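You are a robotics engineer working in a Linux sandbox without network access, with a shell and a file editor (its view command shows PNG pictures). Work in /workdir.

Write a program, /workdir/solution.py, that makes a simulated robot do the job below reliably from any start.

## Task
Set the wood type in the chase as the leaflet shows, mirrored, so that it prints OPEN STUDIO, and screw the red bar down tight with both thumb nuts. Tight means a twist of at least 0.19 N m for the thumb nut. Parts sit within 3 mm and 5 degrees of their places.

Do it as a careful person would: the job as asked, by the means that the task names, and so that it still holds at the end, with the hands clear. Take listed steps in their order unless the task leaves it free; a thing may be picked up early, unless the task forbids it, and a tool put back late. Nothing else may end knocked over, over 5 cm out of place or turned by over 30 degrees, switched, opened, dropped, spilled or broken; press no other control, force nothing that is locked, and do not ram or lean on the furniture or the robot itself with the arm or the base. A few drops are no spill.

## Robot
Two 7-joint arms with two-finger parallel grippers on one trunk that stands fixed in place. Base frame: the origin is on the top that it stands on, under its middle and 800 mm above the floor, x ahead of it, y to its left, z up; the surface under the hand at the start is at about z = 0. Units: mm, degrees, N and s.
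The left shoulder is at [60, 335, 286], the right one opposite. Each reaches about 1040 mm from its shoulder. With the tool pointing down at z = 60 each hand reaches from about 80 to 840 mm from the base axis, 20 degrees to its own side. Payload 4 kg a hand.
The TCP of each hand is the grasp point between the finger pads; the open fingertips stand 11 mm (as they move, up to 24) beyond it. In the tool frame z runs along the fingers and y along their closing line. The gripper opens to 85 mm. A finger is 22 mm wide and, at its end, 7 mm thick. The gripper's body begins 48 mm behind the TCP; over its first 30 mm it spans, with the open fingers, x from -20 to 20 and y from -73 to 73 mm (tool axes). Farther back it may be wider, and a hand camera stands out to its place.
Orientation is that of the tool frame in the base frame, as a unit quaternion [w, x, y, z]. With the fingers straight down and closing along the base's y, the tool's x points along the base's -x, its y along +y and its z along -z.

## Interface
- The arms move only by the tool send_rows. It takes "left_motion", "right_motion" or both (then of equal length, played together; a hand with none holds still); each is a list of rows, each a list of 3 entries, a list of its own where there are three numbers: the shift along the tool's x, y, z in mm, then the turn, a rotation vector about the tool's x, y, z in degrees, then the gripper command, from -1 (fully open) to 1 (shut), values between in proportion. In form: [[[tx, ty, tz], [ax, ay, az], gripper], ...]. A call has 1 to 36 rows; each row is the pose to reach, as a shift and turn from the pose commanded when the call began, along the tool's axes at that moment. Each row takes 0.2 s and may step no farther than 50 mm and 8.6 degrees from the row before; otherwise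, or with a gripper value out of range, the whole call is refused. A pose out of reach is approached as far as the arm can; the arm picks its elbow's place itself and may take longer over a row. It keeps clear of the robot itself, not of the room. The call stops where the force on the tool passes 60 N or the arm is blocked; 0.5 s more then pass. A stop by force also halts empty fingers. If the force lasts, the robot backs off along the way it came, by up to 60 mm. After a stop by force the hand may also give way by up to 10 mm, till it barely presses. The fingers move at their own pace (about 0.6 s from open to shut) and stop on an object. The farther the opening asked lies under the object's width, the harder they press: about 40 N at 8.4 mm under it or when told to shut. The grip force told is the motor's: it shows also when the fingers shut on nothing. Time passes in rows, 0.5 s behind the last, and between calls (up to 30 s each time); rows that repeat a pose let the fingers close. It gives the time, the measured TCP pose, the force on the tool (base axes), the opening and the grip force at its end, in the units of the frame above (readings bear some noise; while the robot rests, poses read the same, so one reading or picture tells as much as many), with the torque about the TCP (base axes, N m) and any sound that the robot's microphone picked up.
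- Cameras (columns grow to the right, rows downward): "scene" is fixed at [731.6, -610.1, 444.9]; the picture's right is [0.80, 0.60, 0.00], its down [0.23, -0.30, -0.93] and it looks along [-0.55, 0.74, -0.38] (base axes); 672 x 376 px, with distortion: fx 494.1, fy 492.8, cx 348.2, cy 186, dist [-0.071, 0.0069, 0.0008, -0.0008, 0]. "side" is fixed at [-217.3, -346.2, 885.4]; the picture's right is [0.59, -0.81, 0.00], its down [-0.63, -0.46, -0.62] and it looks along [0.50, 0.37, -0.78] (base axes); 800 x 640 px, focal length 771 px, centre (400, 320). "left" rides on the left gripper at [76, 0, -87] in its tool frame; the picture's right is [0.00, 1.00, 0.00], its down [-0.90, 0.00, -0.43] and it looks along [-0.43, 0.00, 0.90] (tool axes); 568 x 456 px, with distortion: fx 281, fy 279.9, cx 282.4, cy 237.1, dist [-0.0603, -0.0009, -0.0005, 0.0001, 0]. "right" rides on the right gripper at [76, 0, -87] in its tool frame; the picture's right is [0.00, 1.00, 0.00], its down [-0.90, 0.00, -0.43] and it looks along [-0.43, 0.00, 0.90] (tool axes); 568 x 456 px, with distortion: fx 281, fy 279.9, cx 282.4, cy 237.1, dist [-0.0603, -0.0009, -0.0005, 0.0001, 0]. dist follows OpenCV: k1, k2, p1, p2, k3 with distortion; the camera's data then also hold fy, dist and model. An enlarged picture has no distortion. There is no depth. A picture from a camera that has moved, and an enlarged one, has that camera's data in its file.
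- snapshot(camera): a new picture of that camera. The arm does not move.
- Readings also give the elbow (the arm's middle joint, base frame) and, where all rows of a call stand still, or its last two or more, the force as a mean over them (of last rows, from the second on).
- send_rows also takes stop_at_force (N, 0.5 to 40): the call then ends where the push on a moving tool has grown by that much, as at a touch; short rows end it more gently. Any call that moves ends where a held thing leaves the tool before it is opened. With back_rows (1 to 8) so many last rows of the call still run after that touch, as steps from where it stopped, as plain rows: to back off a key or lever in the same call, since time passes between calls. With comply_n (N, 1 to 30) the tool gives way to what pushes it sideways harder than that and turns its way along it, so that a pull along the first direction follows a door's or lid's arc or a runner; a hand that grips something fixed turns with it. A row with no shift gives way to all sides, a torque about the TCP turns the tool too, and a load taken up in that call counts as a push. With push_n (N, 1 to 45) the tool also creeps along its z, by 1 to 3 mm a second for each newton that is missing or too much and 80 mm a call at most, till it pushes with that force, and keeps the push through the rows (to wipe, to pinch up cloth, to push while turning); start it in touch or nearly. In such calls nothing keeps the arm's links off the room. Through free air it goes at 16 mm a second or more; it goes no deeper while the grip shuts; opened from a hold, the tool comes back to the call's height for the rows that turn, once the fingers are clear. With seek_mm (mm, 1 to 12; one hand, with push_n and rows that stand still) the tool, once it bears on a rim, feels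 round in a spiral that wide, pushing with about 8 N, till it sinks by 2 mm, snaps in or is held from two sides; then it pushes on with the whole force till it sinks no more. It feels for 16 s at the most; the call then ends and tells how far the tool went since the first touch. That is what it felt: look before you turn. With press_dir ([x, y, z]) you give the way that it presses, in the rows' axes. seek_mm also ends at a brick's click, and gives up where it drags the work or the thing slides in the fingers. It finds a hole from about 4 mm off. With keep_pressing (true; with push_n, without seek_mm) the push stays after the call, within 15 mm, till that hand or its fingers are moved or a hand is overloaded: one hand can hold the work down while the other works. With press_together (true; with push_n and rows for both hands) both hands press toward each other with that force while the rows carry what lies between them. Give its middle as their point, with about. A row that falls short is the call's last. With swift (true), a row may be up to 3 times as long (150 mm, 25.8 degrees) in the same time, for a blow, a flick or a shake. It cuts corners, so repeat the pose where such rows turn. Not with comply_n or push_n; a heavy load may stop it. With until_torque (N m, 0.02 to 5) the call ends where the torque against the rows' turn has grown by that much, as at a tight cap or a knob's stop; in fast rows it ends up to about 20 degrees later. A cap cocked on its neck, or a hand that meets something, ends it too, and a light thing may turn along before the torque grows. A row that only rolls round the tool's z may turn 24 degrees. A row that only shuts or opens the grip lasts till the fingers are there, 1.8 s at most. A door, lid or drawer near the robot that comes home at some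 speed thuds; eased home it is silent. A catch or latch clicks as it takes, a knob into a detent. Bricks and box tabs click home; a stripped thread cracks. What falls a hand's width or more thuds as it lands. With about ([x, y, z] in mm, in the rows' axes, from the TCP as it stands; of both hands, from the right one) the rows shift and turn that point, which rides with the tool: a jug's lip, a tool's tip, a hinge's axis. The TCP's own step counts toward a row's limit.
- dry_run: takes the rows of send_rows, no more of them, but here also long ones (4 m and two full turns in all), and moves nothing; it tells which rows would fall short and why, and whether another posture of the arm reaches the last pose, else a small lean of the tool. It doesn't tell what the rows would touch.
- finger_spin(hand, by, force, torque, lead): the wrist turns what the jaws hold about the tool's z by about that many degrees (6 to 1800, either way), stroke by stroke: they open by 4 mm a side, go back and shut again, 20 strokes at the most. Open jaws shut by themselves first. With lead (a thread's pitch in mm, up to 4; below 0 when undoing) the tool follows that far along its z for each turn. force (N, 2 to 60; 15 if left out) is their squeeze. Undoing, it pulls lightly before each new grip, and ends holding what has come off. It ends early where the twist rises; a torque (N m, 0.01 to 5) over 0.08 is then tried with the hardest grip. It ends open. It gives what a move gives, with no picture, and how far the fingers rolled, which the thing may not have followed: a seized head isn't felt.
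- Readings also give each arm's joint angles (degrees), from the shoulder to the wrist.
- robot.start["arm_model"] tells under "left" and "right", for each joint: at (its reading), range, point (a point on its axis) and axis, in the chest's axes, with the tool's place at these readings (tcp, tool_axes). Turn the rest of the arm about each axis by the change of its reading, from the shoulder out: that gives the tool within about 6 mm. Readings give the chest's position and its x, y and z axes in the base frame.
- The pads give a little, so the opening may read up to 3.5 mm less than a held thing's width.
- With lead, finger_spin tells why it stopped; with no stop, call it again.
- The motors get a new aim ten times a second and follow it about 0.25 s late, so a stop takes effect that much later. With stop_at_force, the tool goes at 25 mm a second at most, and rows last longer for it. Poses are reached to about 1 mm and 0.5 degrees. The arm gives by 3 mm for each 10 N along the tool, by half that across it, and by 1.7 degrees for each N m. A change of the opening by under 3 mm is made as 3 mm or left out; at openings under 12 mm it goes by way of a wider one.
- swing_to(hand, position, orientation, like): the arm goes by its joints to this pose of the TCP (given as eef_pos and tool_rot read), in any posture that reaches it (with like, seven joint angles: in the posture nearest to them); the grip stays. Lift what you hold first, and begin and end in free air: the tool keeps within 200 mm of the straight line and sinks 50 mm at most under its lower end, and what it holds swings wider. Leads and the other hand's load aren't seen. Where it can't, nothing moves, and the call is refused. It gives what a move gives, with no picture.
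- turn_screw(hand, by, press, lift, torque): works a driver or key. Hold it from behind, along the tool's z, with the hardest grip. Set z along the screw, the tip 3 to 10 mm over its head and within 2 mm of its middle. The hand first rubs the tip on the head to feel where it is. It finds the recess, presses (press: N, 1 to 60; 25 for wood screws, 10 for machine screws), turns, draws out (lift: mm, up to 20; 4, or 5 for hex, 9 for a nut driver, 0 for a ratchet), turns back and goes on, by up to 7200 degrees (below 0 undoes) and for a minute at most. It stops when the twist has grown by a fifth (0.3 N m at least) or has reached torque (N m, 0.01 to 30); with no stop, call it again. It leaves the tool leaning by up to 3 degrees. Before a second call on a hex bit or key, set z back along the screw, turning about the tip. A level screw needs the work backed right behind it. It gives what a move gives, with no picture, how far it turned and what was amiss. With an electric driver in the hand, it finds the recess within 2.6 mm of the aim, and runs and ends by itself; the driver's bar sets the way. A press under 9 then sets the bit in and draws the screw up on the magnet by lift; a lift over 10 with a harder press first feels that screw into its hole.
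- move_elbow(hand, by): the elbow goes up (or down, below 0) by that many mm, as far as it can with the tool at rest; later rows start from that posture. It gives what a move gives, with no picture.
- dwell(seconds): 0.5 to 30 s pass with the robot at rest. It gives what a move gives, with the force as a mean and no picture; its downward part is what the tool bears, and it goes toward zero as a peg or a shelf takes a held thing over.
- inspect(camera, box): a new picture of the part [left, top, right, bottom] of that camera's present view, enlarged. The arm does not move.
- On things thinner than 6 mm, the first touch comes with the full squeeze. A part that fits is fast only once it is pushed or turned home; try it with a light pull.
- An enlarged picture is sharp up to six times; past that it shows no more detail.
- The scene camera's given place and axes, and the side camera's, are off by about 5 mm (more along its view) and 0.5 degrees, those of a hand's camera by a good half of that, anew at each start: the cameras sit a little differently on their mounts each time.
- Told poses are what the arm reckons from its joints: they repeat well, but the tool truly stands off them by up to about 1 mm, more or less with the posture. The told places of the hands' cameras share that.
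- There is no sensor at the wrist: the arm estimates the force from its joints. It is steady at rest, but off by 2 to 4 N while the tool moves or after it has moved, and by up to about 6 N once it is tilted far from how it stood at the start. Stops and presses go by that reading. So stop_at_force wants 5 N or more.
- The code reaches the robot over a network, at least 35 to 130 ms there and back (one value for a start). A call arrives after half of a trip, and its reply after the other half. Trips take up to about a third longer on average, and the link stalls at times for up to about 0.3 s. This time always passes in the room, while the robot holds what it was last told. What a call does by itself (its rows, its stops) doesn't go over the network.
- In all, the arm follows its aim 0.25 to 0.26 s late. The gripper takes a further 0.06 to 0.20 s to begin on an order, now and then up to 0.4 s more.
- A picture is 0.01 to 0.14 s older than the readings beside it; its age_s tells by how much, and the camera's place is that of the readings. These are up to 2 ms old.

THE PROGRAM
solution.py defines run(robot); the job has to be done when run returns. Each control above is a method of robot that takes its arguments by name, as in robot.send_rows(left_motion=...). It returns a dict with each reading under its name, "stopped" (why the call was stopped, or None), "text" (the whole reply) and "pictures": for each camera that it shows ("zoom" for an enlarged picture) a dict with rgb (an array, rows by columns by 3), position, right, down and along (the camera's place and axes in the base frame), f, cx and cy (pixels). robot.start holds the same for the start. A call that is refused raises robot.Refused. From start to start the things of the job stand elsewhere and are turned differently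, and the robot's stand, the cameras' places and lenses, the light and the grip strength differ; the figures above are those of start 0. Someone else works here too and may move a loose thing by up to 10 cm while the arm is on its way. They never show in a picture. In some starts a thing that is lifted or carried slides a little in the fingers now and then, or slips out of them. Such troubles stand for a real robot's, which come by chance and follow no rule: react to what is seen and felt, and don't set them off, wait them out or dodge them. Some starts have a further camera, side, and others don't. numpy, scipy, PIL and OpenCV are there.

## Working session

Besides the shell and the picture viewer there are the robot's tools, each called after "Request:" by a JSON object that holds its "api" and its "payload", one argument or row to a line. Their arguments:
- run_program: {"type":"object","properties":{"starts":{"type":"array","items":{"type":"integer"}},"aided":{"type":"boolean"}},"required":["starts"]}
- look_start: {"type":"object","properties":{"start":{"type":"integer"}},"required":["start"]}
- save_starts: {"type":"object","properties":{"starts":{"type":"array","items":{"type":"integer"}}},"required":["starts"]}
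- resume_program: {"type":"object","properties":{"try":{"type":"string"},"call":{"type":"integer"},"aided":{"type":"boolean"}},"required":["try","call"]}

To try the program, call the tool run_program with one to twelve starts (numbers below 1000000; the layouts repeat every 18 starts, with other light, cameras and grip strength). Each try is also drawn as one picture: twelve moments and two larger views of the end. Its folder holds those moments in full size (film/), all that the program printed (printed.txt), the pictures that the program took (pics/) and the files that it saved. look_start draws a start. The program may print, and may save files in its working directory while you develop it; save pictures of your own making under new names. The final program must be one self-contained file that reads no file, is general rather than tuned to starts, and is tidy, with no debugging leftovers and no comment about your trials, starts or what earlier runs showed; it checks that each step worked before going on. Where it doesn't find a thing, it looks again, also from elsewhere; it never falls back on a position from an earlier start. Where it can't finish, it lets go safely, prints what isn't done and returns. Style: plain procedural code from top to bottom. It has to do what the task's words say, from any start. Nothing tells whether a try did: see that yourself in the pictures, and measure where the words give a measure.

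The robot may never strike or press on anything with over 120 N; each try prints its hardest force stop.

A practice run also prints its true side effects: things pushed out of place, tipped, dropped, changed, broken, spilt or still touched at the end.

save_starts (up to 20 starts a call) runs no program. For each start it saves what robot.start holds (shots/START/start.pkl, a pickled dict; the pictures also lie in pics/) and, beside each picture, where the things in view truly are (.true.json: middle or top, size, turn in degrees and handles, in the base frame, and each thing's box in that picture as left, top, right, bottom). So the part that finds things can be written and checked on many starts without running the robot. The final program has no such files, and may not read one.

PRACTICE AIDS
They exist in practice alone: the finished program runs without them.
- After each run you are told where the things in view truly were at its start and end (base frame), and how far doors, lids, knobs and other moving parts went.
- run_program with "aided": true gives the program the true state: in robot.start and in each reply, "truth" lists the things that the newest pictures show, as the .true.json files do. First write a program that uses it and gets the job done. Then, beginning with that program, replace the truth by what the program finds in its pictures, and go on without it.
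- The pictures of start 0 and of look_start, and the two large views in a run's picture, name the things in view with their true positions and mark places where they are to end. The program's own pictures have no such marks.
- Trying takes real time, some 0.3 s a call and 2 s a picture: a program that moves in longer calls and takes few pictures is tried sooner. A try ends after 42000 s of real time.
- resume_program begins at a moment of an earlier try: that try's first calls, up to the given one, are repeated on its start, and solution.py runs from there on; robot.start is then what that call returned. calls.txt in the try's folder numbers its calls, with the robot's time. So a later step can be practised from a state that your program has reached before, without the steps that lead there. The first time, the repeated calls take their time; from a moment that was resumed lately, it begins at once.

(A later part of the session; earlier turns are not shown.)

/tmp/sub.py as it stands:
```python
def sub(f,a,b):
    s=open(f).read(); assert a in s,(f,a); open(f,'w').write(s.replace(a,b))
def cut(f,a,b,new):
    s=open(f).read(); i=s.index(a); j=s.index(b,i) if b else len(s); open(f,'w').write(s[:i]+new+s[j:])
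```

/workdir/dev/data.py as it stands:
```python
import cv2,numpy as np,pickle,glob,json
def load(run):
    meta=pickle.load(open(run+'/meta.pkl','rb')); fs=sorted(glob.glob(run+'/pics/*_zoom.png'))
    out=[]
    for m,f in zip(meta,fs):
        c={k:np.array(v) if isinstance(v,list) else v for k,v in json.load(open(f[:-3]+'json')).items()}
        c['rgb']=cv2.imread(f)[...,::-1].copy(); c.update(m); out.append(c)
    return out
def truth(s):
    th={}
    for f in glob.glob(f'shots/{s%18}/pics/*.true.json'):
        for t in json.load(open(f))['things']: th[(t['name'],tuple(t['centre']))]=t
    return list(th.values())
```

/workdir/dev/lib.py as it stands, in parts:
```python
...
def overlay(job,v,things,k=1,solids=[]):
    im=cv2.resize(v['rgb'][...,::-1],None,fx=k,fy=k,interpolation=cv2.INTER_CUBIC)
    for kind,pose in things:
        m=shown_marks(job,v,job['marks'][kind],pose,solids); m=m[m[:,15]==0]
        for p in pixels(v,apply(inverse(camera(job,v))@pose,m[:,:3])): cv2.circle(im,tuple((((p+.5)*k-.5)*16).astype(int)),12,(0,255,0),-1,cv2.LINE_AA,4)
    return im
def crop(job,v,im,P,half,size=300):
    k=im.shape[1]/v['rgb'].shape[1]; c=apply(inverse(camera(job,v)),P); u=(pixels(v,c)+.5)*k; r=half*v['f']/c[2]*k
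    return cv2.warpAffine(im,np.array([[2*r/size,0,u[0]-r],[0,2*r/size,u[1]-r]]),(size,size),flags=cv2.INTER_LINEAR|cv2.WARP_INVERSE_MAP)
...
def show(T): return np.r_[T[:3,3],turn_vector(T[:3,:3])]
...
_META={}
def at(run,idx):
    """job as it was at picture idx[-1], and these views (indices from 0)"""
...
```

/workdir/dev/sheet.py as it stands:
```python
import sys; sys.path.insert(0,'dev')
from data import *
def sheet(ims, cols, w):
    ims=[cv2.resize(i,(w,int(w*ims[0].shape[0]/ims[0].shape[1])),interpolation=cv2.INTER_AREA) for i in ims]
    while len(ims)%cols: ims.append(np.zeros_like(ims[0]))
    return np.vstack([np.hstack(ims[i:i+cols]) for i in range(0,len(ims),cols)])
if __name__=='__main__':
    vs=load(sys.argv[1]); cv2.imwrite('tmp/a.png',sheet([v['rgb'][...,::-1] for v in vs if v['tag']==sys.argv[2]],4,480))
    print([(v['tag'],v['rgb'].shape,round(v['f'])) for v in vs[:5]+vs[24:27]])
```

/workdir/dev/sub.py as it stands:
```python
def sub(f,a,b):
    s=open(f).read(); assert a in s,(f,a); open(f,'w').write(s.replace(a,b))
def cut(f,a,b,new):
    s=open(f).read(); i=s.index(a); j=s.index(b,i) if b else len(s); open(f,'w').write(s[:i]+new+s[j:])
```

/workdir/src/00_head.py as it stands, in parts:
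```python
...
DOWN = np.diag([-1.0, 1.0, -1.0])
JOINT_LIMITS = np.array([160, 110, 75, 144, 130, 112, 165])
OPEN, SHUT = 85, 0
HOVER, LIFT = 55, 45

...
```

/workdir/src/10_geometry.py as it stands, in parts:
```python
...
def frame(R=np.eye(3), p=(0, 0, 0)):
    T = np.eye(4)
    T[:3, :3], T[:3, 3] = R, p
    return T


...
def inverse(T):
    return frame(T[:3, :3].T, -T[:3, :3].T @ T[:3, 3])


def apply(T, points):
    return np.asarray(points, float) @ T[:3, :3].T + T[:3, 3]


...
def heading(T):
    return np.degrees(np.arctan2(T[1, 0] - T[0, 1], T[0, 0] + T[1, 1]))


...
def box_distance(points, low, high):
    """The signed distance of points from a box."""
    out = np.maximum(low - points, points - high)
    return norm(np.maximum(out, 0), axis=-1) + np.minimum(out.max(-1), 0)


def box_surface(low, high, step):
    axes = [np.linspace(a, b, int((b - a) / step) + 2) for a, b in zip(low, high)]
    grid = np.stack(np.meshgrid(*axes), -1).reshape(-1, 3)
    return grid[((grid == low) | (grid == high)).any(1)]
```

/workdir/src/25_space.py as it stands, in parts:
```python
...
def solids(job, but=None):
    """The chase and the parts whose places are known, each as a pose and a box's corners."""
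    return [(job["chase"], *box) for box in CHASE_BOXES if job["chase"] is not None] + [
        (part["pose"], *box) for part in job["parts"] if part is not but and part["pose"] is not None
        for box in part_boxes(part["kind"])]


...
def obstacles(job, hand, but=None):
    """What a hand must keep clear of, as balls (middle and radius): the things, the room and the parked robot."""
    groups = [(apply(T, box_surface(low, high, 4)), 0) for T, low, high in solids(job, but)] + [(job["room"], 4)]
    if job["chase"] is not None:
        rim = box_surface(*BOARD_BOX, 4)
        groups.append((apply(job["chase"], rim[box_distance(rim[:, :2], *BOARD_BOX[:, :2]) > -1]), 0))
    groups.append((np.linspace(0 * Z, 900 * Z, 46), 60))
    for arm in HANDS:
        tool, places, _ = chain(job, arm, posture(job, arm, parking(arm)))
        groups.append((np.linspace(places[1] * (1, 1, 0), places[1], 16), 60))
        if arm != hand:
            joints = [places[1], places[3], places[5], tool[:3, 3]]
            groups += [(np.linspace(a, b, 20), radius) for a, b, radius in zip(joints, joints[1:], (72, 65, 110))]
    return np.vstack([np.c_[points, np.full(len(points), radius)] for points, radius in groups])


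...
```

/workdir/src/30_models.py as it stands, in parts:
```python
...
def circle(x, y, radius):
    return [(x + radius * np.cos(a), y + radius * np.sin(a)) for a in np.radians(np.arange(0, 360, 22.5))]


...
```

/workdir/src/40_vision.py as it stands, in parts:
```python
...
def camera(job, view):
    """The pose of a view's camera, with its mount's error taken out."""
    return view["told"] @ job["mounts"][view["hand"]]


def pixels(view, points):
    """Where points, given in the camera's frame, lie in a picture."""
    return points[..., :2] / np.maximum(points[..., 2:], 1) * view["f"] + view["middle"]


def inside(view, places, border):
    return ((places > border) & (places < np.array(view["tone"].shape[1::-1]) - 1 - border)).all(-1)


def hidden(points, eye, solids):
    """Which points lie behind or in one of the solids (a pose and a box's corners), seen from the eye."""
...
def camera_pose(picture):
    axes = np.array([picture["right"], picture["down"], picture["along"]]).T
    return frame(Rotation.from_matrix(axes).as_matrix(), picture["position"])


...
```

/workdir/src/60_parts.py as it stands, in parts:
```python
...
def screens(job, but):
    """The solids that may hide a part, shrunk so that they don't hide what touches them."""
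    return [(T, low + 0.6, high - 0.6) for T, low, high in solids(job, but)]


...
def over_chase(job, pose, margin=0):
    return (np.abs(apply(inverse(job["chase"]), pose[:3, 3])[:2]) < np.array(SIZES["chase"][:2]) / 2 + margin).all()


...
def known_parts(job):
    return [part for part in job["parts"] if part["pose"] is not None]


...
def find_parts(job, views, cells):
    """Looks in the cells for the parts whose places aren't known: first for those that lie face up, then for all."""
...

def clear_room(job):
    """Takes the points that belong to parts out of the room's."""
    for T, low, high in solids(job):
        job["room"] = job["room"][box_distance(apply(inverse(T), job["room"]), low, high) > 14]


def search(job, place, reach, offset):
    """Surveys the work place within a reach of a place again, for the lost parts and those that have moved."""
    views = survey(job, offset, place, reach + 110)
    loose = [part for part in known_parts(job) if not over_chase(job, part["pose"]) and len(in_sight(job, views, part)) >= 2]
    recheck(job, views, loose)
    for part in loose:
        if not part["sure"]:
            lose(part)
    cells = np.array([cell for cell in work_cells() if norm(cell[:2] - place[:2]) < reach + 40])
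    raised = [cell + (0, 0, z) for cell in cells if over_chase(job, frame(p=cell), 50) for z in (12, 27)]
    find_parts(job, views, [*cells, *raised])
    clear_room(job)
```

View /workdir/tmp/a.png

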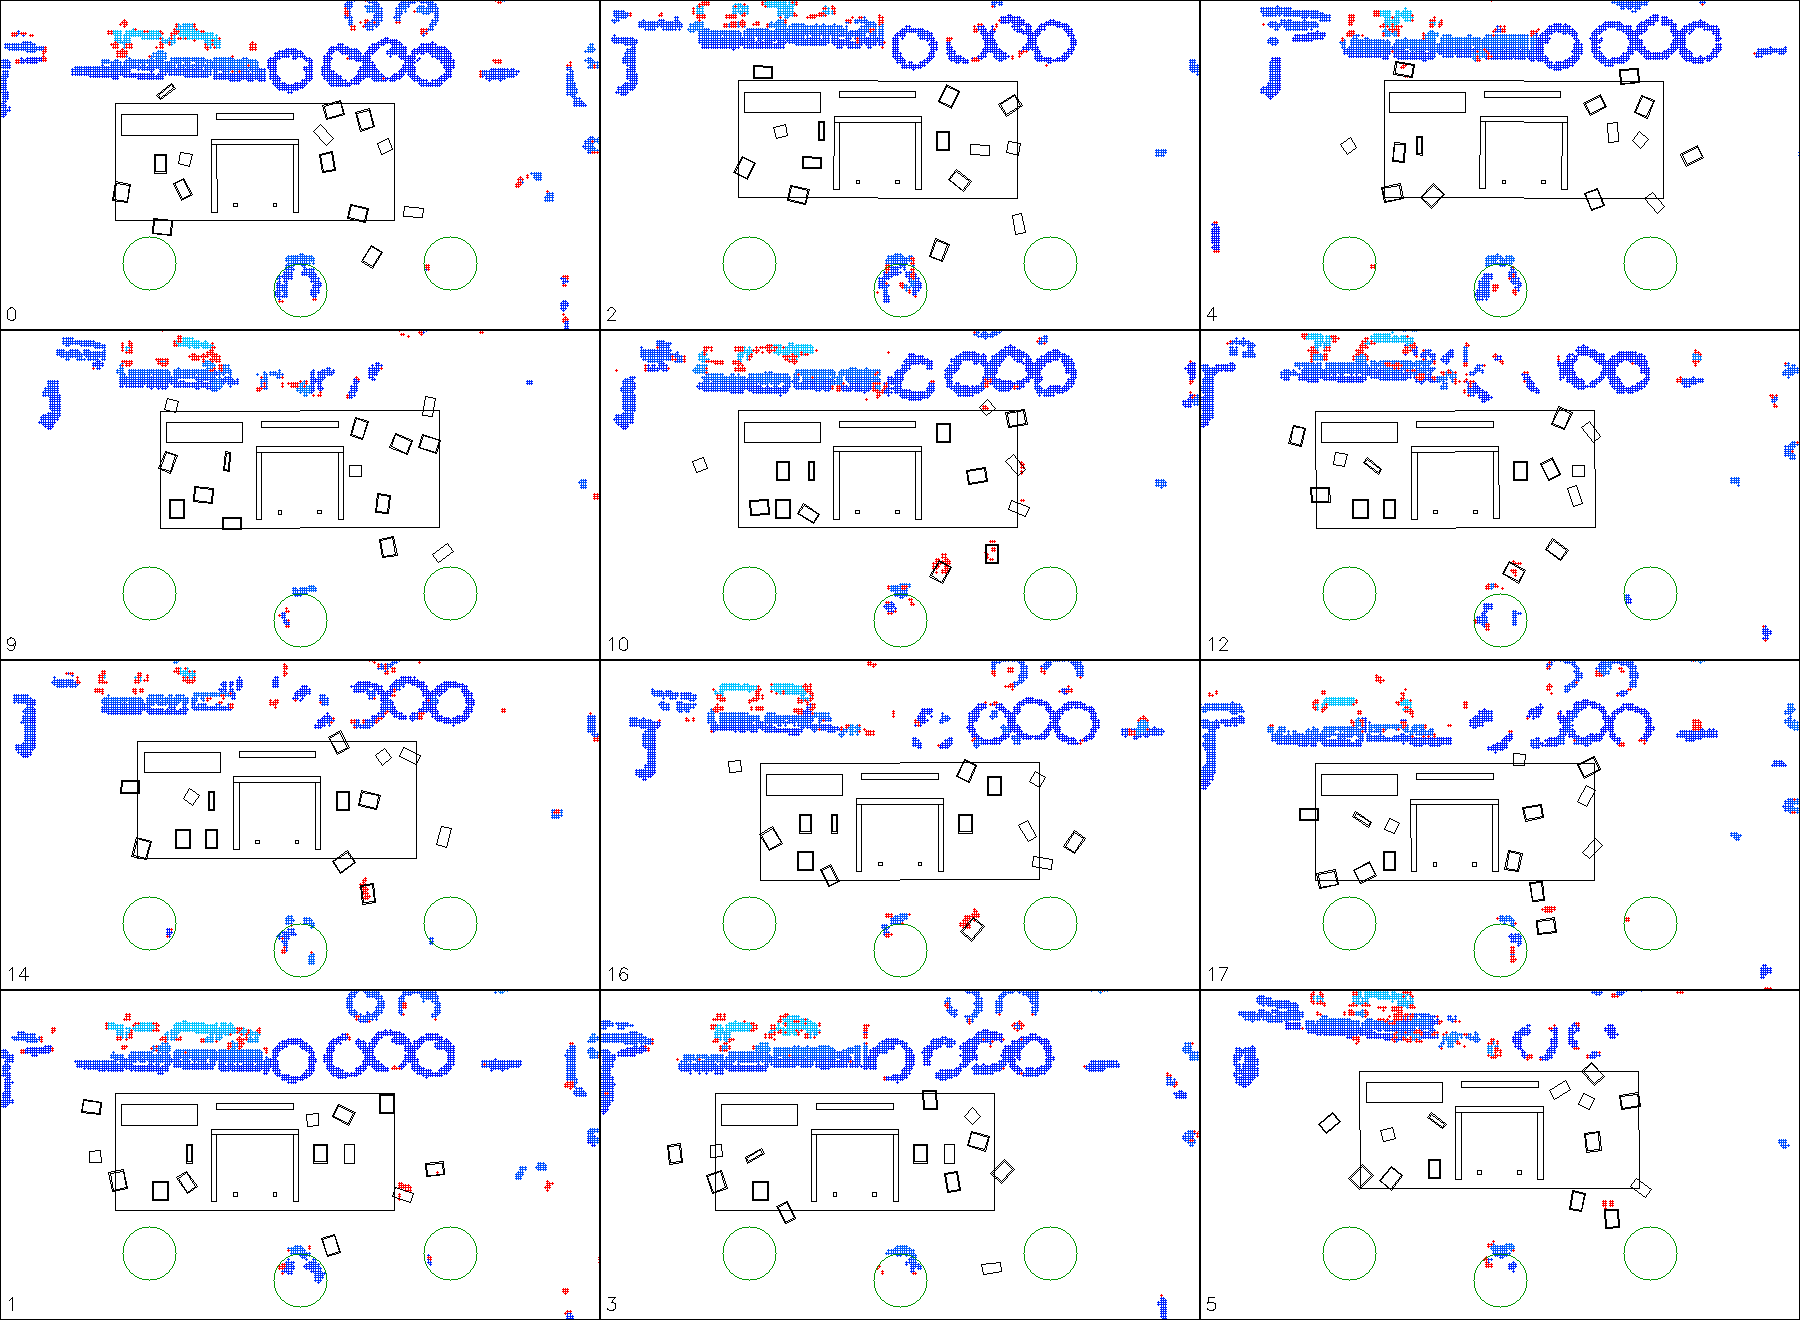

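```bash
cd /workdir && python3 - <<'EOF'
exec(open('/workdir/dev/lib.py').read())
ims=[]
for n in (2,12):
    d=pickle.load(open(f'tmp/st{n}.pkl','rb')); pts=d['pts']; pts=pts[norm(pts[:,:2],axis=1)<110]
    print(np.percentile(pts[pts[:,0]>55],[0,50,100],axis=0))
    p=pickle.load(open(f'shots/{n}/start.pkl','rb'))['pictures']['scene']; im=p['rgb'][...,::-1].copy()
    L=apply(inverse(camera_pose(p)),pts); uv=L[:,:2]/L[:,2:]*p['f']+(p['cx'],p['cy']); c=uv.mean(0).astype(int)
    big=cv2.resize(im,None,fx=2,fy=2,interpolation=cv2.INTER_CUBIC)
    for u in uv[::3]: cv2.circle(big,tuple((u*2).astype(int)),1,(0,255,0),-1)
    ims.append(big[:500,max(0,c[0]*2-250):max(0,c[0]*2-250)+500])
cv2.imwrite('tmp/a.png',np.hstack(ims))
EOF
```

```text
[[ 60. -85.  15.]
 [ 70.  -5.  75.]
 [ 85.  30. 100.]]
[[ 70. -50.  15.]
 [ 95. -25.  25.]
 [105.  30. 100.]]
```

View /workdir/tmp/a.png

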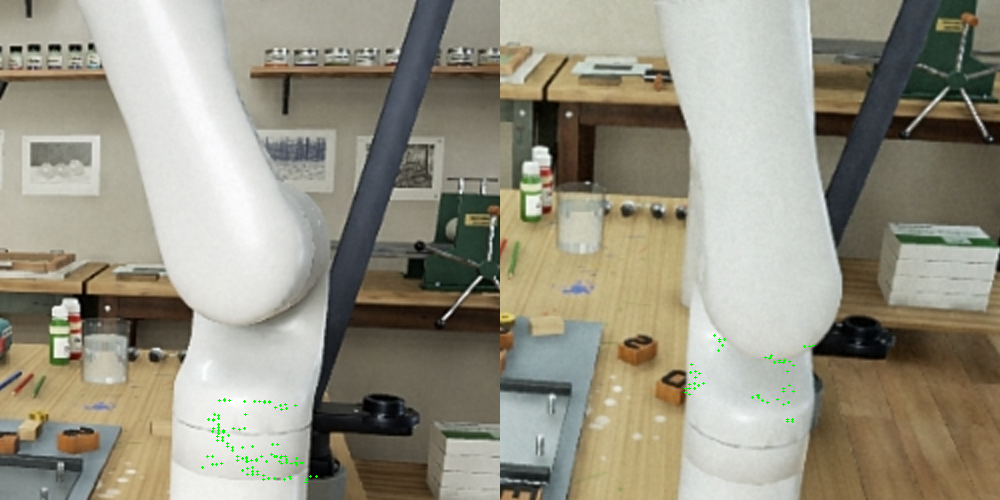

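```bash
cd /workdir && python3 - <<'EOF'
exec(open('/workdir/dev/lib.py').read())
ims=[]
d=pickle.load(open('tmp/st2.pkl','rb')); pts=d['pts']; pts=pts[norm(pts[:,:2],axis=1)<90]
job,views=at(d['run'],d['idx'])
for v in views:
    uv=pixels(v,apply(inverse(camera(job,v)),pts))
    if inside(v,uv,0).mean()>0.5:
        im=cv2.resize(v['rgb'][...,::-1],None,fx=2,fy=2,interpolation=cv2.INTER_CUBIC)
        for u,p in list(zip(uv,pts))[::2]: cv2.circle(im,tuple((u*2).astype(int)),1,(0,0,255) if p[0]>55 and p[2]>50 else (0,255,0),-1)
        ims.append(crop(job,v,im,np.array([20,0,60.]),150,330))
for s in (0,2,4,6):
    p=pickle.load(open(f'shots/{s}/start.pkl','rb'))['pictures'].get('side')
    if p is not None and len(ims)<8:
        L=apply(inverse(camera_pose(p)),pts); uv=L[:,:2]/L[:,2:]*p['f']+(p['cx'],p['cy']); im=p['rgb'][...,::-1].copy()
        for u,q in list(zip(uv,pts))[::2]: cv2.circle(im,tuple((u).astype(int)),1,(0,0,255) if q[0]>55 and q[2]>50 else (0,255,0),-1)
        ims.append(cv2.getRectSubPix(im,(330,330),tuple(uv.mean(0))))
ims+=[ims[0]*0]*(-len(ims)%4)
cv2.imwrite('tmp/a.png',np.vstack([np.hstack(ims[i:i+4]) for i in range(0,len(ims),4)]))
EOF
```

```text
(no output)
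```

View /workdir/tmp/a.png

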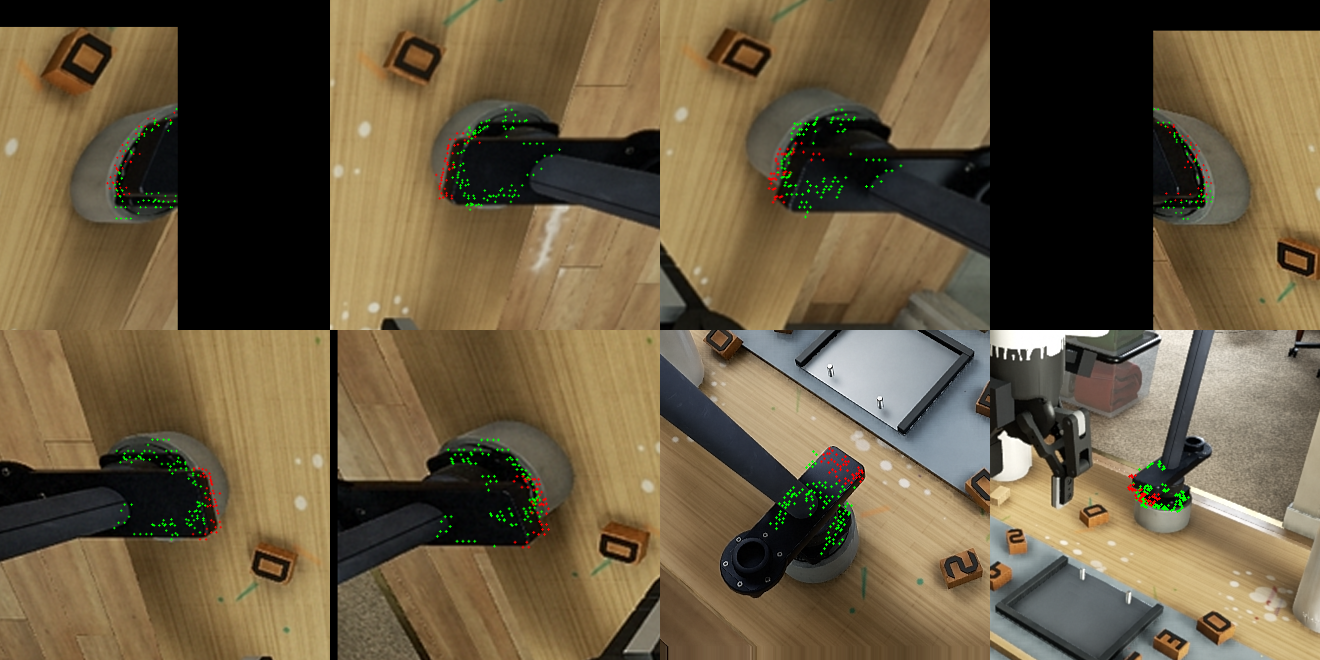

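```bash
cd /workdir && python3 - <<'EOF'
exec(open('dev/sub.py').read())
sub('src/25_space.py','''    groups.append((np.linspace(0 * Z, 900 * Z, 46), 60))
''','''    groups += [(box_surface(low, high, 10), radius) for low, high, radius in MAST]
''')
sub('src/00_head.py','''OPEN, SHUT = 85, 0
''','''MAST = (((0, 0, 0), (0, 0, 50), 54), ((-100, -24, 92), (68, 24, 92), 16), ((-10, 0, 100), (-10, 0, 900), 35))
OPEN, SHUT = 85, 0
''')
cut('src/60_parts.py','def clear_room(job):','def search(','''def clear_room(job, views):
    """Takes out of the room's points those that belong to a part, or lie on two of the views' lines of sight to one."""
    points, blocks = job["room"], [(T, low - 8, high + 8) for T, low, high in solids(job)]
    eyes = [camera(job, view)[:3, 3] for view in views]
    ghosts = sum(hidden(eye + (points - eye) * eye[2] / (eye[2] - points[:, 2:]), eye, blocks) & ~hidden(points, eye, blocks)
                 for eye in eyes)
    gaps = np.min([box_distance(apply(inverse(T), points), low, high) for T, low, high in blocks], axis=0)
    job["room"] = points[(ghosts < 2) & (gaps > 6)]


''')
sub('src/60_parts.py','''    find_parts(job, views, [*cells, *raised])
    clear_room(job)''','''    find_parts(job, views, [*cells, *raised])
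    clear_room(job, views[::4])''')
sub('src/90_run.py','clear_room(job)','clear_room(job, views[::4])')
EOF
grep -E "chase|pushed|step|landing" runs/018_start38/printed.txt | sed -E 's/ +/ /g' | awk '/chase/{split($0,a,/[][ ]+/); x=a[5]+0;y=a[6]+0;t=a[8]+0; if (x*x+y*y>1.5||t*t>0.2) print; next} /pushed/{print}' | cut -c1-120 | head -50
```

```text
[107 #57] chase [304.48 49.65 12. 0. 0. -0.02]
[350 #106] chase [-1.06 1.22 0.39 0.09]
[449 #118] chase [-1.75 0.13 0.45 0.13]
[498 #124] chase [ 1.41 0.01 0.26 -0.06]
[579 #138] pushed strip [1. 0. 0.] 20.23 2.59 [-6.0, 1.2, 1.1]
[641 #146] pushed S [1. 0. 0.] 1.99 2.39 [-6.0, -1.0, 3.6]
[658 #148] pushed S [1. 0.01 0. ] 6.79 1.93 [-3.1, 1.8, 1.9]
[713 #156] chase [-1.57 0.52 1.37 0.01]
[826 #173] chase [1.12 0.64 0.48 0.02]
```

```bash
cd /workdir && awk '/strip step 2/{f=1} /T step 1/{f=0} f' runs/018_start38/printed.txt | sed -E 's/ +/ /g' | cut -c1-130 | head -40; cat > dev/x.py <<'EOF'
exec(open('/workdir/dev/lib.py').read())
run='runs/018_start38'; ims=[]
for i in (139,143,145,147,149,151):
    job,views=at(run,[i]); v=views[0]; print(i,show(job['chase']),v['hand'])
    im=overlay(job,v,[('chase',job['chase'])],2)
    ims.append(crop(job,v,im,apply(job['chase'],(0,-55,10)),75,420))
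cv2.imwrite('tmp/a.png',np.vstack([np.hstack(ims[i:i+3]) for i in range(0,len(ims),3)]))
EOF
python3 dev/x.py
```

```text
[526 #132] strip step 2 [435.1 49.94 17. ]
[529 #134] recognise strip as strip 0.92 0.92 [0. 0. 0. 0. 0. 0.] 0
[529 #134] plan strip final 0.0 4
[532 #135] reach strip right 0.95 [0.19 0.53] 29.0
[544 #135] gripped 13.0 12.7 [2.0, 1.2, 1.5]
[547 #136] load [0.93 0.85] [ 0.39 0.27 0.06 0. -0.04 0.04]
[547 #136] chase [ 0.15 -0.05 0.26 0.04]
[557 #136] landing strip [ 0. 0.15 -0.45] [-0.4, 0.8, -0.2]
[562 #136] strip step 3 [305.14 49.91 20.05]
[565 #138] chase [0.1 0.21 0.03 0.03]
[565 #138] misfit [-20.23 -0.33 0. ] 0.1
[579 #138] pushed strip [1. 0. 0.] 20.23 2.59 [-6.0, 1.2, 1.1]
[582 #138] strip step 4 [325.63 49.45 20. ]
[585 #140] chase [ 0.45 -0.47 0.17 0.2 ]
[585 #140] misfit [-0.05 0.1 0. ] 0.11
[585 #140] S step 1 [ 243.08 -133.72 20.5 ]
[591 #142] recognise S as S 0.88 0.87 [ -0.19 0.06 1.25 -0. 0. 179.92] 0
[591 #142] plan S final 0.0 7
[594 #143] reach S right 0.88 [ 0.63 -0.28] 58.0
[607 #143] gripped 42.0 42.5 [0.3, 1.2, 0.7]
[611 #144] load [0.8 0.72] [ 0.73 0.38 -0.51 0. 0.1 -0.07]
[611 #144] chase [ 0.04 0.69 0.27 -0.06]
[621 #144] landing S [-0.88 0.43 -0.22] [0.5, 0.8, 0.7]
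[625 #144] S step 2 [299.13 -20.93 23.8 ]
[628 #146] chase [ 0.17 -0.09 0.74 -0.03]
[628 #146] recheck S 0.56 False [-0.25 0.21 -0.3 -0.4 0.68 0.87]
[628 #146] recognise S as S 0.89 0.56 [ 1.42 2.14 -0.32 1.05 0.63 179.74] 0
[628 #146] misfit [-1.99 1.04 -0. ] 0.13
[641 #146] pushed S [1. 0. 0.] 1.99 2.39 [-6.0, -1.0, 3.6]
[643 #146] S step 3 [299.09 -19.62 23.5 ]
[647 #148] chase [ 0.27 -0.65 0.4 0.29]
[647 #148] recheck strip 0.41 False [ 0.44 0.65 -0. 0. -0. -0.61]
[647 #148] recheck S 0.35 False [-0.02 -0.17 0. 0. 0. -0.76]
[647 #148] recognise S as S 0.89 0.35 [-1.14 -6.78 0.99 -0. -0. 1.34] 0
[647 #148] misfit [-6.79 2.1 0. ] 1.57
[658 #148] pushed S [1. 0.01 0. ] 6.79 1.93 [-3.1, 1.8, 1.9]
[661 #148] strip step 5 [326.52 49.5 20. ]
[665 #150] chase [ 0.8 -0.34 0.61 0.2 ]
[665 #150] recheck strip 0.96 True [ 0.25 0.55 0.41 4.56 -0.2 0.35]
[665 #150] misfit [ 0.51 -0.14 0.41] 4.58
139 [305.63  49.73  12.     0.     0.     0.14] right
143 [306.08  49.27  12.     0.     0.     0.35] right
145 [306.12  49.95  12.     0.     0.     0.28] right
147 [306.29  49.87  12.     0.     0.     0.25] right
149 [306.57  49.21  12.     0.     0.     0.54] right
151 [307.37  48.88  12.     0.     0.     0.73] left
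```

View /workdir/tmp/a.png

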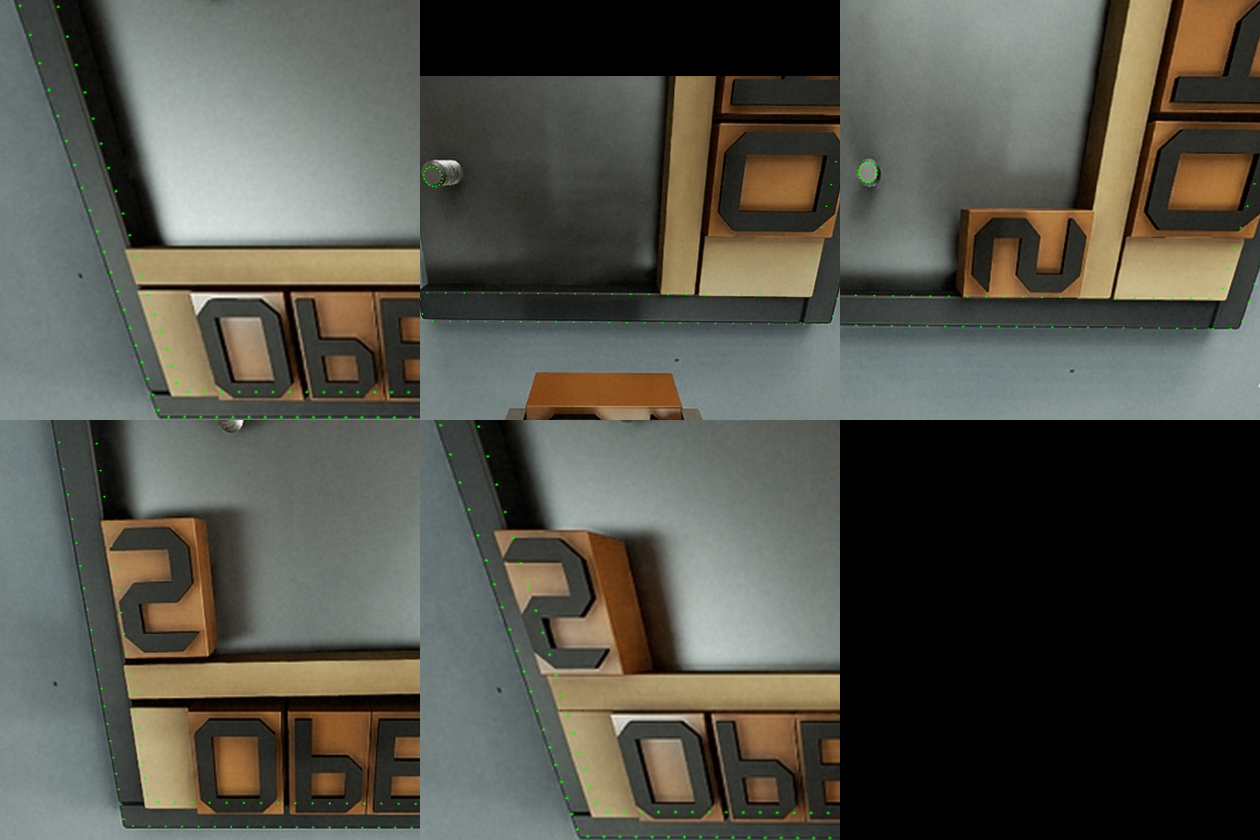

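```bash
cd /workdir && awk '/nut step 1/{f=1} f' runs/018_start40/printed.txt | sed -E 's/ +/ /g' | grep -v -E "chase|misfit" | cut -c1-260 | head -50; grep -n -i spin runs/018_start40/calls.txt | head -8 | cut -c1-200
```

```text
[1164 #168] nut step 1 [ 333.35 -311.61 15.5 ]
[1174 #170] recognise nut as nut 0.77 0.77 [ 0.03 0.04 -0.38 0. -0. 70.9 ] 0
[1174 #170] plan nut final 0.0 21
[1177 #171] reach nut right 0.77 [-0.01 0.21] 42
[1190 #171] gripped 26 26.0 [-1.1, 1.0, -0.1]
[1193 #171] send right stopped in row 5 (right hand): the held thing left the tool; the commanded [] F [-1.9, 1.0, 0.9] off 58.1 0.9
[1193 #171] SLIPPED nut [ 266.72 -188.52 74.37]
[1196 #171] nut step 2 [320.43 336.07 6.5 ]
[1204 #173] recheck nut 0.75 True [-0.07 -0.63 0. -0. 0. 3.54]
[1204 #173] recognise nut as nut 0.77 0.75 [ 0.01 -0.03 0.27 0. 0. -30.67] 0
[1204 #173] plan nut final 0.0 20
[1207 #174] reach nut left 0.77 [-0. 0.26] 42
[1220 #174] gripped 26 25.7 [-0.2, -0.1, -0.1]
[1225 #175] load [0.68 0.52] [-0.29 0.75 -0.08 0. -0.03 0.07]
[1235 #175] landing nut [ 0.14 0.59 -1.16] [0.2, 0.4, -1.8]
[1297 #175] spin None 850.0 None 2.5
[1304 #175] nut step 3 [240.01 -91.34 31.54]
[1311 #178] reach nut left 0.74 [0.15 0.16] 36
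[1384 #178] spin None 860.0 None 2.5
[1392 #178] nut step 4 [239.58 -91.68 28.54]
[1398 #181] reach nut left 0.74 [0.07 0.04] 36
[1453 #181] spin the twist at the wrist rose to the torque asked for 475.0 None 1.0
[1458 #181] strip step 4 [321.97 -48.04 21.73]
[1463 #183] nut step 5 [238.44 -91.42 28.33]
[1466 #185] strip step 5 [321.83 -48.65 21.89]
[1470 #187] strip step 6 [321.85 -48.3 21.9 ]
[1479 #189] strip step 7 [321.75 -48.26 21.83]
[1488 #191] strip step 8 [321.72 -47.91 21.99]
[1496 #193] recheck strip 0.69 True [-0.48 0.1 -1.98 -0.51 0.82 0.09]
[1496 #193] nut step 1 None
[1523 #225] found nut 0.81 [ 294.6 -239.88 14.98] 0
[1523 #225] nut step 2 [ 294.68 -239.83 15.5 ]
[1532 #227] recognise nut as nut 0.77 0.76 [-0.02 -0.02 0.1 0. 0. -5.33] 0
[1532 #227] plan nut final 0.0 20
[1536 #228] reach nut right 0.83 [-0.03 -0.06] 42
[1548 #228] gripped 26 25.7 [-2.0, -1.1, 0.6]
[1552 #229] load [0.68 0.54] [ 0.54 -0.74 -0.02 -0. -0.02 -0.06]
[1562 #229] send right stopped in row 5 (right hand): the force on the tool changed by as much as [] F [-2.4, 0.5, 1.7] off 0.6 0.3
[1562 #229] landing nut [ 0.44 0.19 -0.41] [-2.4, 0.5, 1.7]
[1626 #229] spin None 1010.0 None 3.1
[1630 #229] send right ["right hand out of reach, approached as far as the arm can: row 5 (row 5: the arm would meet the robot's body; short by 0.0 mm and 9.0 degrees)"] F [-1.2, 0.1, 0.0] off 1.6 39.8
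[1630 #229] nut step 3 [239.34 -4.13 31.68]
[1631 #229] no route right [ 240.4 -3.3 99.9 14.75 -179.39 0.18] [ 420. -570. 300. 127.28 127.28 0. ] [ 108.6 47.3 75.7 118.9 -54.4 60.9 -175.6]
[1632 #229] send right ["right hand out of reach, approached as far as the arm can: row 1 (row 1: the arm would meet the robot's body; short by 40.0 mm and 0.0 degrees)"] F [-1.2, 0.1, 0.0] off 200.1 0.0
[1658 #232] reach nut right 0.77 [0. 0.3] 36
[1734 #232] spin None 1000.0 None 1.5
[1739 #232] send right ["right hand out of reach, approached as far as the arm can: row 10 (row 10: the arm would meet the robot's body; short by 0.0 mm and 8.0 degrees)"] F [-1.5, 1.2, 1.2] off 0.8 8.0
[1739 #232] nut step 4 [239.97 -5.09 30.2 ]
[1740 #232] no route right [ 240.1 -5. 97. 13.49 -179.26 -0.54] [ 420. -570. 300. 127.28 127.28 0. ] [ 108.3 47.4 75.5 119.5 -55.3 60.6 -175.1]
[1740 #232] send right ["right hand out of reach, approached as far as the arm can: row 1 (row 1: the arm would meet the robot's body; short by 39.0 mm and 0.0 degrees)"] F [-1.9, 0.6, 0.6] off 202.2 0.1
809:809 1297.2 s finger_spin
829:829 1384.3 s finger_spin
849:849 1452.8 s finger_spin
946:946 1626.3 s finger_spin
969:969 1733.8 s finger_spin
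992:992 1794.9 s finger_spin
```

```bash
cd /workdir && python3 - <<'EOF'
exec(open('/workdir/dev/lib.py').read())
run='runs/018_start40'; at(run,[0]); meta=_META[run][0]
for i in (174,175,177,178,180,181,228,229,231,232,234,235):
    m=meta[i]; print(i,m['hand'],m['tool'][:3,3],'%.0f'%heading(m['tool']@frame(DOWN)),m['q'][m['hand']])
EOF
sed -n 944,950p runs/018_start40/calls.txt | cut -c1-200; grep -n -A12 "finger_spin" dev/t_bar.py | head -20; grep -h -i -B1 -A3 "rolled" runs/009_start9/printed.txt | head -30 | cut -c1-250
```

```text
174 left [279.9 -69.8 101.2] 30 [ 62.   33.9   1.5 101.7  -1.3  44.2  90.2]
175 left [ 312.9 -107.5  126.6] 30 [53.9 37.5 -9.7 89.2  7.5 54.1 84.3]
177 left [238.6 -91.7 108.4] 45 [ 62.6  33.9  -5.9 100.2   4.   46.3  65.1]
178 left [244.3 -16.8 123.9] 44 [ 39.6  29.3 -31.1 111.4  21.2  44.9  53.2]
180 left [237.5 -92.7 105.8] 45 [ 54.6  35.6 -18.9 100.   15.1  46.9  54.2]
181 left [328.   26.9 116.1] 44 [ 26.5  31.3 -30.9 109.9  22.3  44.6  66.6]
228 right [277.1 -26.5 102.2] -30 [ 45.8  26.6 -11.2 117.2   8.3  36.6  87.1]
229 right [286.9  53.1 125.3] 9 [ 36.6  35.6 -34.5 101.1  25.3  51.2 106.7]
231 right [239.9  -5.2 108.2] 0 [ 53.   25.9 -10.6 116.7   7.7  38.1 111.4]
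232 right [286.5  52.4 124.3] 9 [ 36.2  35.7 -34.8 101.3  25.4  51.1 106.5]
234 right [240.4  -5.6 105. ] 0 [ 52.9  26.3 -10.5 116.9   7.6  37.6 111.6]
235 right [294.   44.2 122.5] -0 [ 48.4  31.6 -13.5 102.3   9.3  47.5 113.3]
944 1560.3 s send_rows
945 1562.0 s send_rows
946 1626.3 s finger_spin
947 1627.3 s send_rows
948 1628.7 s send_rows
949 1630.3 s send_rows
950 1631.2 s move_elbow
21:        job['reading'] = robot.finger_spin(hand='right', by=1080, force=15, torque=0.26, lead=1.25); say(job, 'spin'); robot.snapshot(camera='right')
22-    at(239, -44, 120, 50); robot.snapshot(camera='right')
on stud t43.2 [239.5, -43.7, 56.3] F [-0.1, -1.2, -0.1] gap 25.9 29.6 stopped in row 10 (right hand): the force on the tool changed by as much as was asked; the commanded pose now lies on the row's line, as far along as  []
spin t107.2 [239.9, -44.0, 53.3] F [-0.2, -1.3, -1.4] gap 38.9 0.0  ['fingers rolled: 970.0', 'strokes: 6']
spin t178.9 [239.8, -44.1, 50.7] F [-0.8, 0.0, -1.8] gap 38.9 0.0  ['fingers rolled: 900.0', 'strokes: 6']
spin t218.1 [239.7, -44.6, 49.5] F [-1.1, -0.5, -0.3] gap 39.2 0.0 the twist at the wrist rose to the torque asked for ['fingers rolled: 310.0', 'strokes: 4']
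```

```bash
cd /workdir && awk '/strip step 1/{f=1} f' runs/018_start34/printed.txt | sed -E 's/ +/ /g; s/the force on the tool changed by as much as/force/' | grep -v -E "chase|reach|gripped|load" | cut -c1-130 | head -60
```

```text
[500 #107] strip step 1 [385.64 -0.69 17. ]
[504 #109] recheck spacer 0.83 True [ 1.12 -0.64 -1.59 -0.05 0.04 -0.14]
[504 #109] recognise strip as strip 0.91 0.91 [-0.21 -0.03 -0.76 0. -0. -0.02] 0
[504 #109] plan strip final 0.0 4
[521 #110] send right stopped in row 4 (right hand): the held thing left the tool; the commanded [] F [-0.1, -0.2, -0.4] off 1.1 0
[521 #110] SLIPPED strip [385.43 0.23 62.31]
[523 #110] strip step 2 None
[560 #142] recheck S 0.8 True [-0.26 1.3 -1.79 -0.08 -0.51 0.48]
[560 #142] recheck nut 0.62 False [ 0.37 -0.36 -0. 0. -0. 0.96]
[560 #142] recheck nut 0.69 True [-0.41 -0.08 -0. -0. -0. -2.44]
[560 #142] found strip 0.74 [360.61 -0.74 20.59] 12
[560 #142] strip step 3 [360.61 -0.74 20.59]
[582 #144] recheck strip 0.68 False [ 0.24 -0.03 -1.38 -1.8 0.47 0.08]
[582 #144] recognise strip as strip 0.87 0.62 [ 0.51 -1.65 -4.76 -0.35 -140.5 -111.84] 91
[590 #146] recognise U as U 0.9 0.9 [0. 0. 0. 0. 0. 0.] 0
[590 #146] plan U staged 0.0 4
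[621 #148] landing U [-0.43 0.58 -0.45] [0.0, 0.4, 2.4]
[624 #148] strip step 4 [359.94 -1.27 15.6 ]
[628 #150] recheck strip 0.85 True [ -0.42 -0.05 -0.13 -0.24 179.91 4.04]
[628 #150] recognise strip as strip 0.91 0.85 [-0.09 0.06 -0.11 1.16 0. 0.13] 90
[641 #152] recognise bar as bar 0.94 0.92 [ 0.22 0.04 0.45 0. 0. -0.02] 0
[641 #152] plan bar staged 0.0 4
[671 #154] landing bar [0.64 0.15 0.94] [0.6, 0.4, -1.9]
[674 #154] strip step 5 [359.96 -0.93 15.6 ]
[679 #156] recheck spacer 0.64 False [-0.29 0.16 0. -0. 0. 0.15]
[679 #156] recheck N 0.52 False [ 0.74 0.41 -0. 0. 0. -0.09]
[679 #156] recheck strip 0.95 True [ 1.15 -0.99 -0.28 -0.24 -179.76 -8.02]
[679 #156] recheck I 0.46 False [ 0.22 0.39 -0. -0. -0. -0.55]
[679 #156] recognise strip as strip 0.95 0.95 [0. 0. 0. 0. 0. 0.] 85
[679 #156] spacer step 5 [303.6 74.11 20. ]
[687 #158] recheck P 0.87 True [-0.22 -0.02 2.64 -0.89 -0.45 -0.28]
[687 #158] recheck I 0.57 False [-0.28 0.9 0. -0. -0. -0.23]
[687 #158] E step 3 [303.36 17.95 25.13]
[690 #160] recheck P 0.9 True [ 1.27 -0.15 -2.65 0.89 0.46 -0.4 ]
[690 #160] recheck strip 0.79 True [-0.04 2.56 0.55 -0.37 0.13 -0.09]
[690 #160] O step 3 [303.45 -43.16 25.48]
[693 #162] recheck spacer 0.88 True [ 1.38 -0.09 -1.55 0.56 0.07 0.24]
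[693 #162] misfit [-0.03 0.96 2.73] 1.83
[693 #162] plan O final 0.97 4
[724 #164] send left stopped in row 5 (left hand): force w [] F [2.4, 0.4, 0.5] off 17.6 0.1
[724 #164] landing O [-0.11 0.42 17.55] [2.4, 0.4, 0.5]
[736 #165] send left stopped in row 6 (left hand): force w [] F [0.4, 0.6, 0.0] off 17.3 0.3
[736 #165] landing O [ 0.33 0.6 17.28] [0.4, 0.6, 0.0]
[748 #166] landing O [0.34 0.14 2.71] [-0.3, 2.3, 4.5]
[760 #167] send left stopped in row 6 (left hand): force w [] F [0.0, -0.9, 1.4] off 17.5 0.2
[760 #167] landing O [ 0.29 -0.53 17.52] [0.0, -0.9, 1.4]
[774 #168] landing O [-0.51 -0.1 2.43] [0.0, 0.4, 4.5]
[777 #168] O step 4 [369.42 139.95 20.59]
[781 #170] recheck I 0.6 False [-0.95 -0.53 -0. -0. -0. -0.18]
[781 #170] recognise O as O 0.92 0.9 [-0.05 -0. 1.19 0. 0. 0.01] 0
[781 #170] plan O final 0.0 4
[810 #172] send left stopped in row 7 (left hand): force w [] F [0.2, 0.8, 1.7] off 13.6 0.1
[810 #172] landing O [ 0.22 0.36 13.61] [0.2, 0.8, 1.7]
[822 #173] send left stopped in row 7 (left hand): force w [] F [0.9, 0.5, 1.6] off 13.1 0.3
[822 #173] landing O [ 0.18 0.04 13.06] [0.9, 0.5, 1.6]
[834 #174] send left stopped in row 7 (left hand): force w [] F [0.5, 0.7, -1.6] off 12.2 0.3
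[834 #174] landing O [ 0.01 -0.52 12.15] [0.5, 0.7, -1.6]
[847 #175] landing O [ 0.22 -0.08 -0.45] [0.6, 0.7, -0.1]
[851 #175] O step 5 [301.36 -43.3 23.55]
[855 #177] strip step 6 [359.09 1.47 17.3 ]
```

```bash
cd /workdir && grep -E "#17[2-5]\]" runs/018_start34/printed.txt | grep -E "chase|load" | sed -E 's/ +/ /g'; cat > dev/x.py <<'EOF'
exec(open('/workdir/dev/lib.py').read())
run='runs/018_start34'; ims=[]
for i in (171,174):
    job,views=at(run,[i+1]); v=at(run,[i])[1][0]; print(i,show(job['chase']),v['hand'],heading(v['tool']@frame(DOWN)))
    print([(p['kind'],(inverse(job['chase'])@p['pose'])[:3,3]) for p in known_parts(job) if over_chase(job,p['pose'])])
    things=[('chase',job['chase'])]+[(p['kind'],p['pose']) for p in known_parts(job) if over_chase(job,p['pose'])]
    if job['held']: things.append(('O',v['tool']@job['held']['pose']))
    ims.append(overlay(job,v,things,1.5,screens(job,None)))
cv2.imwrite('tmp/a.png',np.hstack(ims))
EOF
python3 dev/x.py
```

```text
[801 #172] load [0.82 0.74] [ 0.61 -1.05 -0.14 -0. 0.1 0.24]
[801 #172] chase [0.05 0.2 0.02 0.09]
[813 #173] load [0.81 0.59] [-0.62 0.16 -0.15 -0. 0.07 -0.09]
[813 #173] chase [-0.09 -0.17 0.48 -0.01]
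[825 #174] load [0.84 0.76] [ 0.27 -0.13 -0.09 0. 0.11 -0.2 ]
[825 #174] chase [-0.09 0.24 0.48 0.04]
[837 #175] load [0.8 0.72] [ 0.59 -0.01 -0.11 0. 0.06 0.02]
[837 #175] chase [-0.05 0.07 0.12 0.16]
171 [254.32   2.72  12.     0.     0.     0.12] left -90.16208130496295
[('spacer', array([ 46.87, -74.46,   8.  ])), ('spacer', array([47.15, 74.64,  8.  ])), ('N', array([47.26, 46.19, 13.04])), ('E', array([47.16, 16.32, 11.5 ])), ('P', array([ 46.89, -13.  ,  11.5 ]))]
174 [254.1    2.86  12.     0.     0.     0.31] left -89.83791869503706
[('spacer', array([ 46.79, -74.27,   8.  ])), ('O', array([ 47.01, -46.42,  11.55])), ('spacer', array([47.15, 74.64,  8.  ])), ('N', array([47.26, 46.19, 13.04])), ('E', array([47.16, 16.32, 11.5 ])), ('P', array([ 47.  , -13.07,  11.5 ]))]
```

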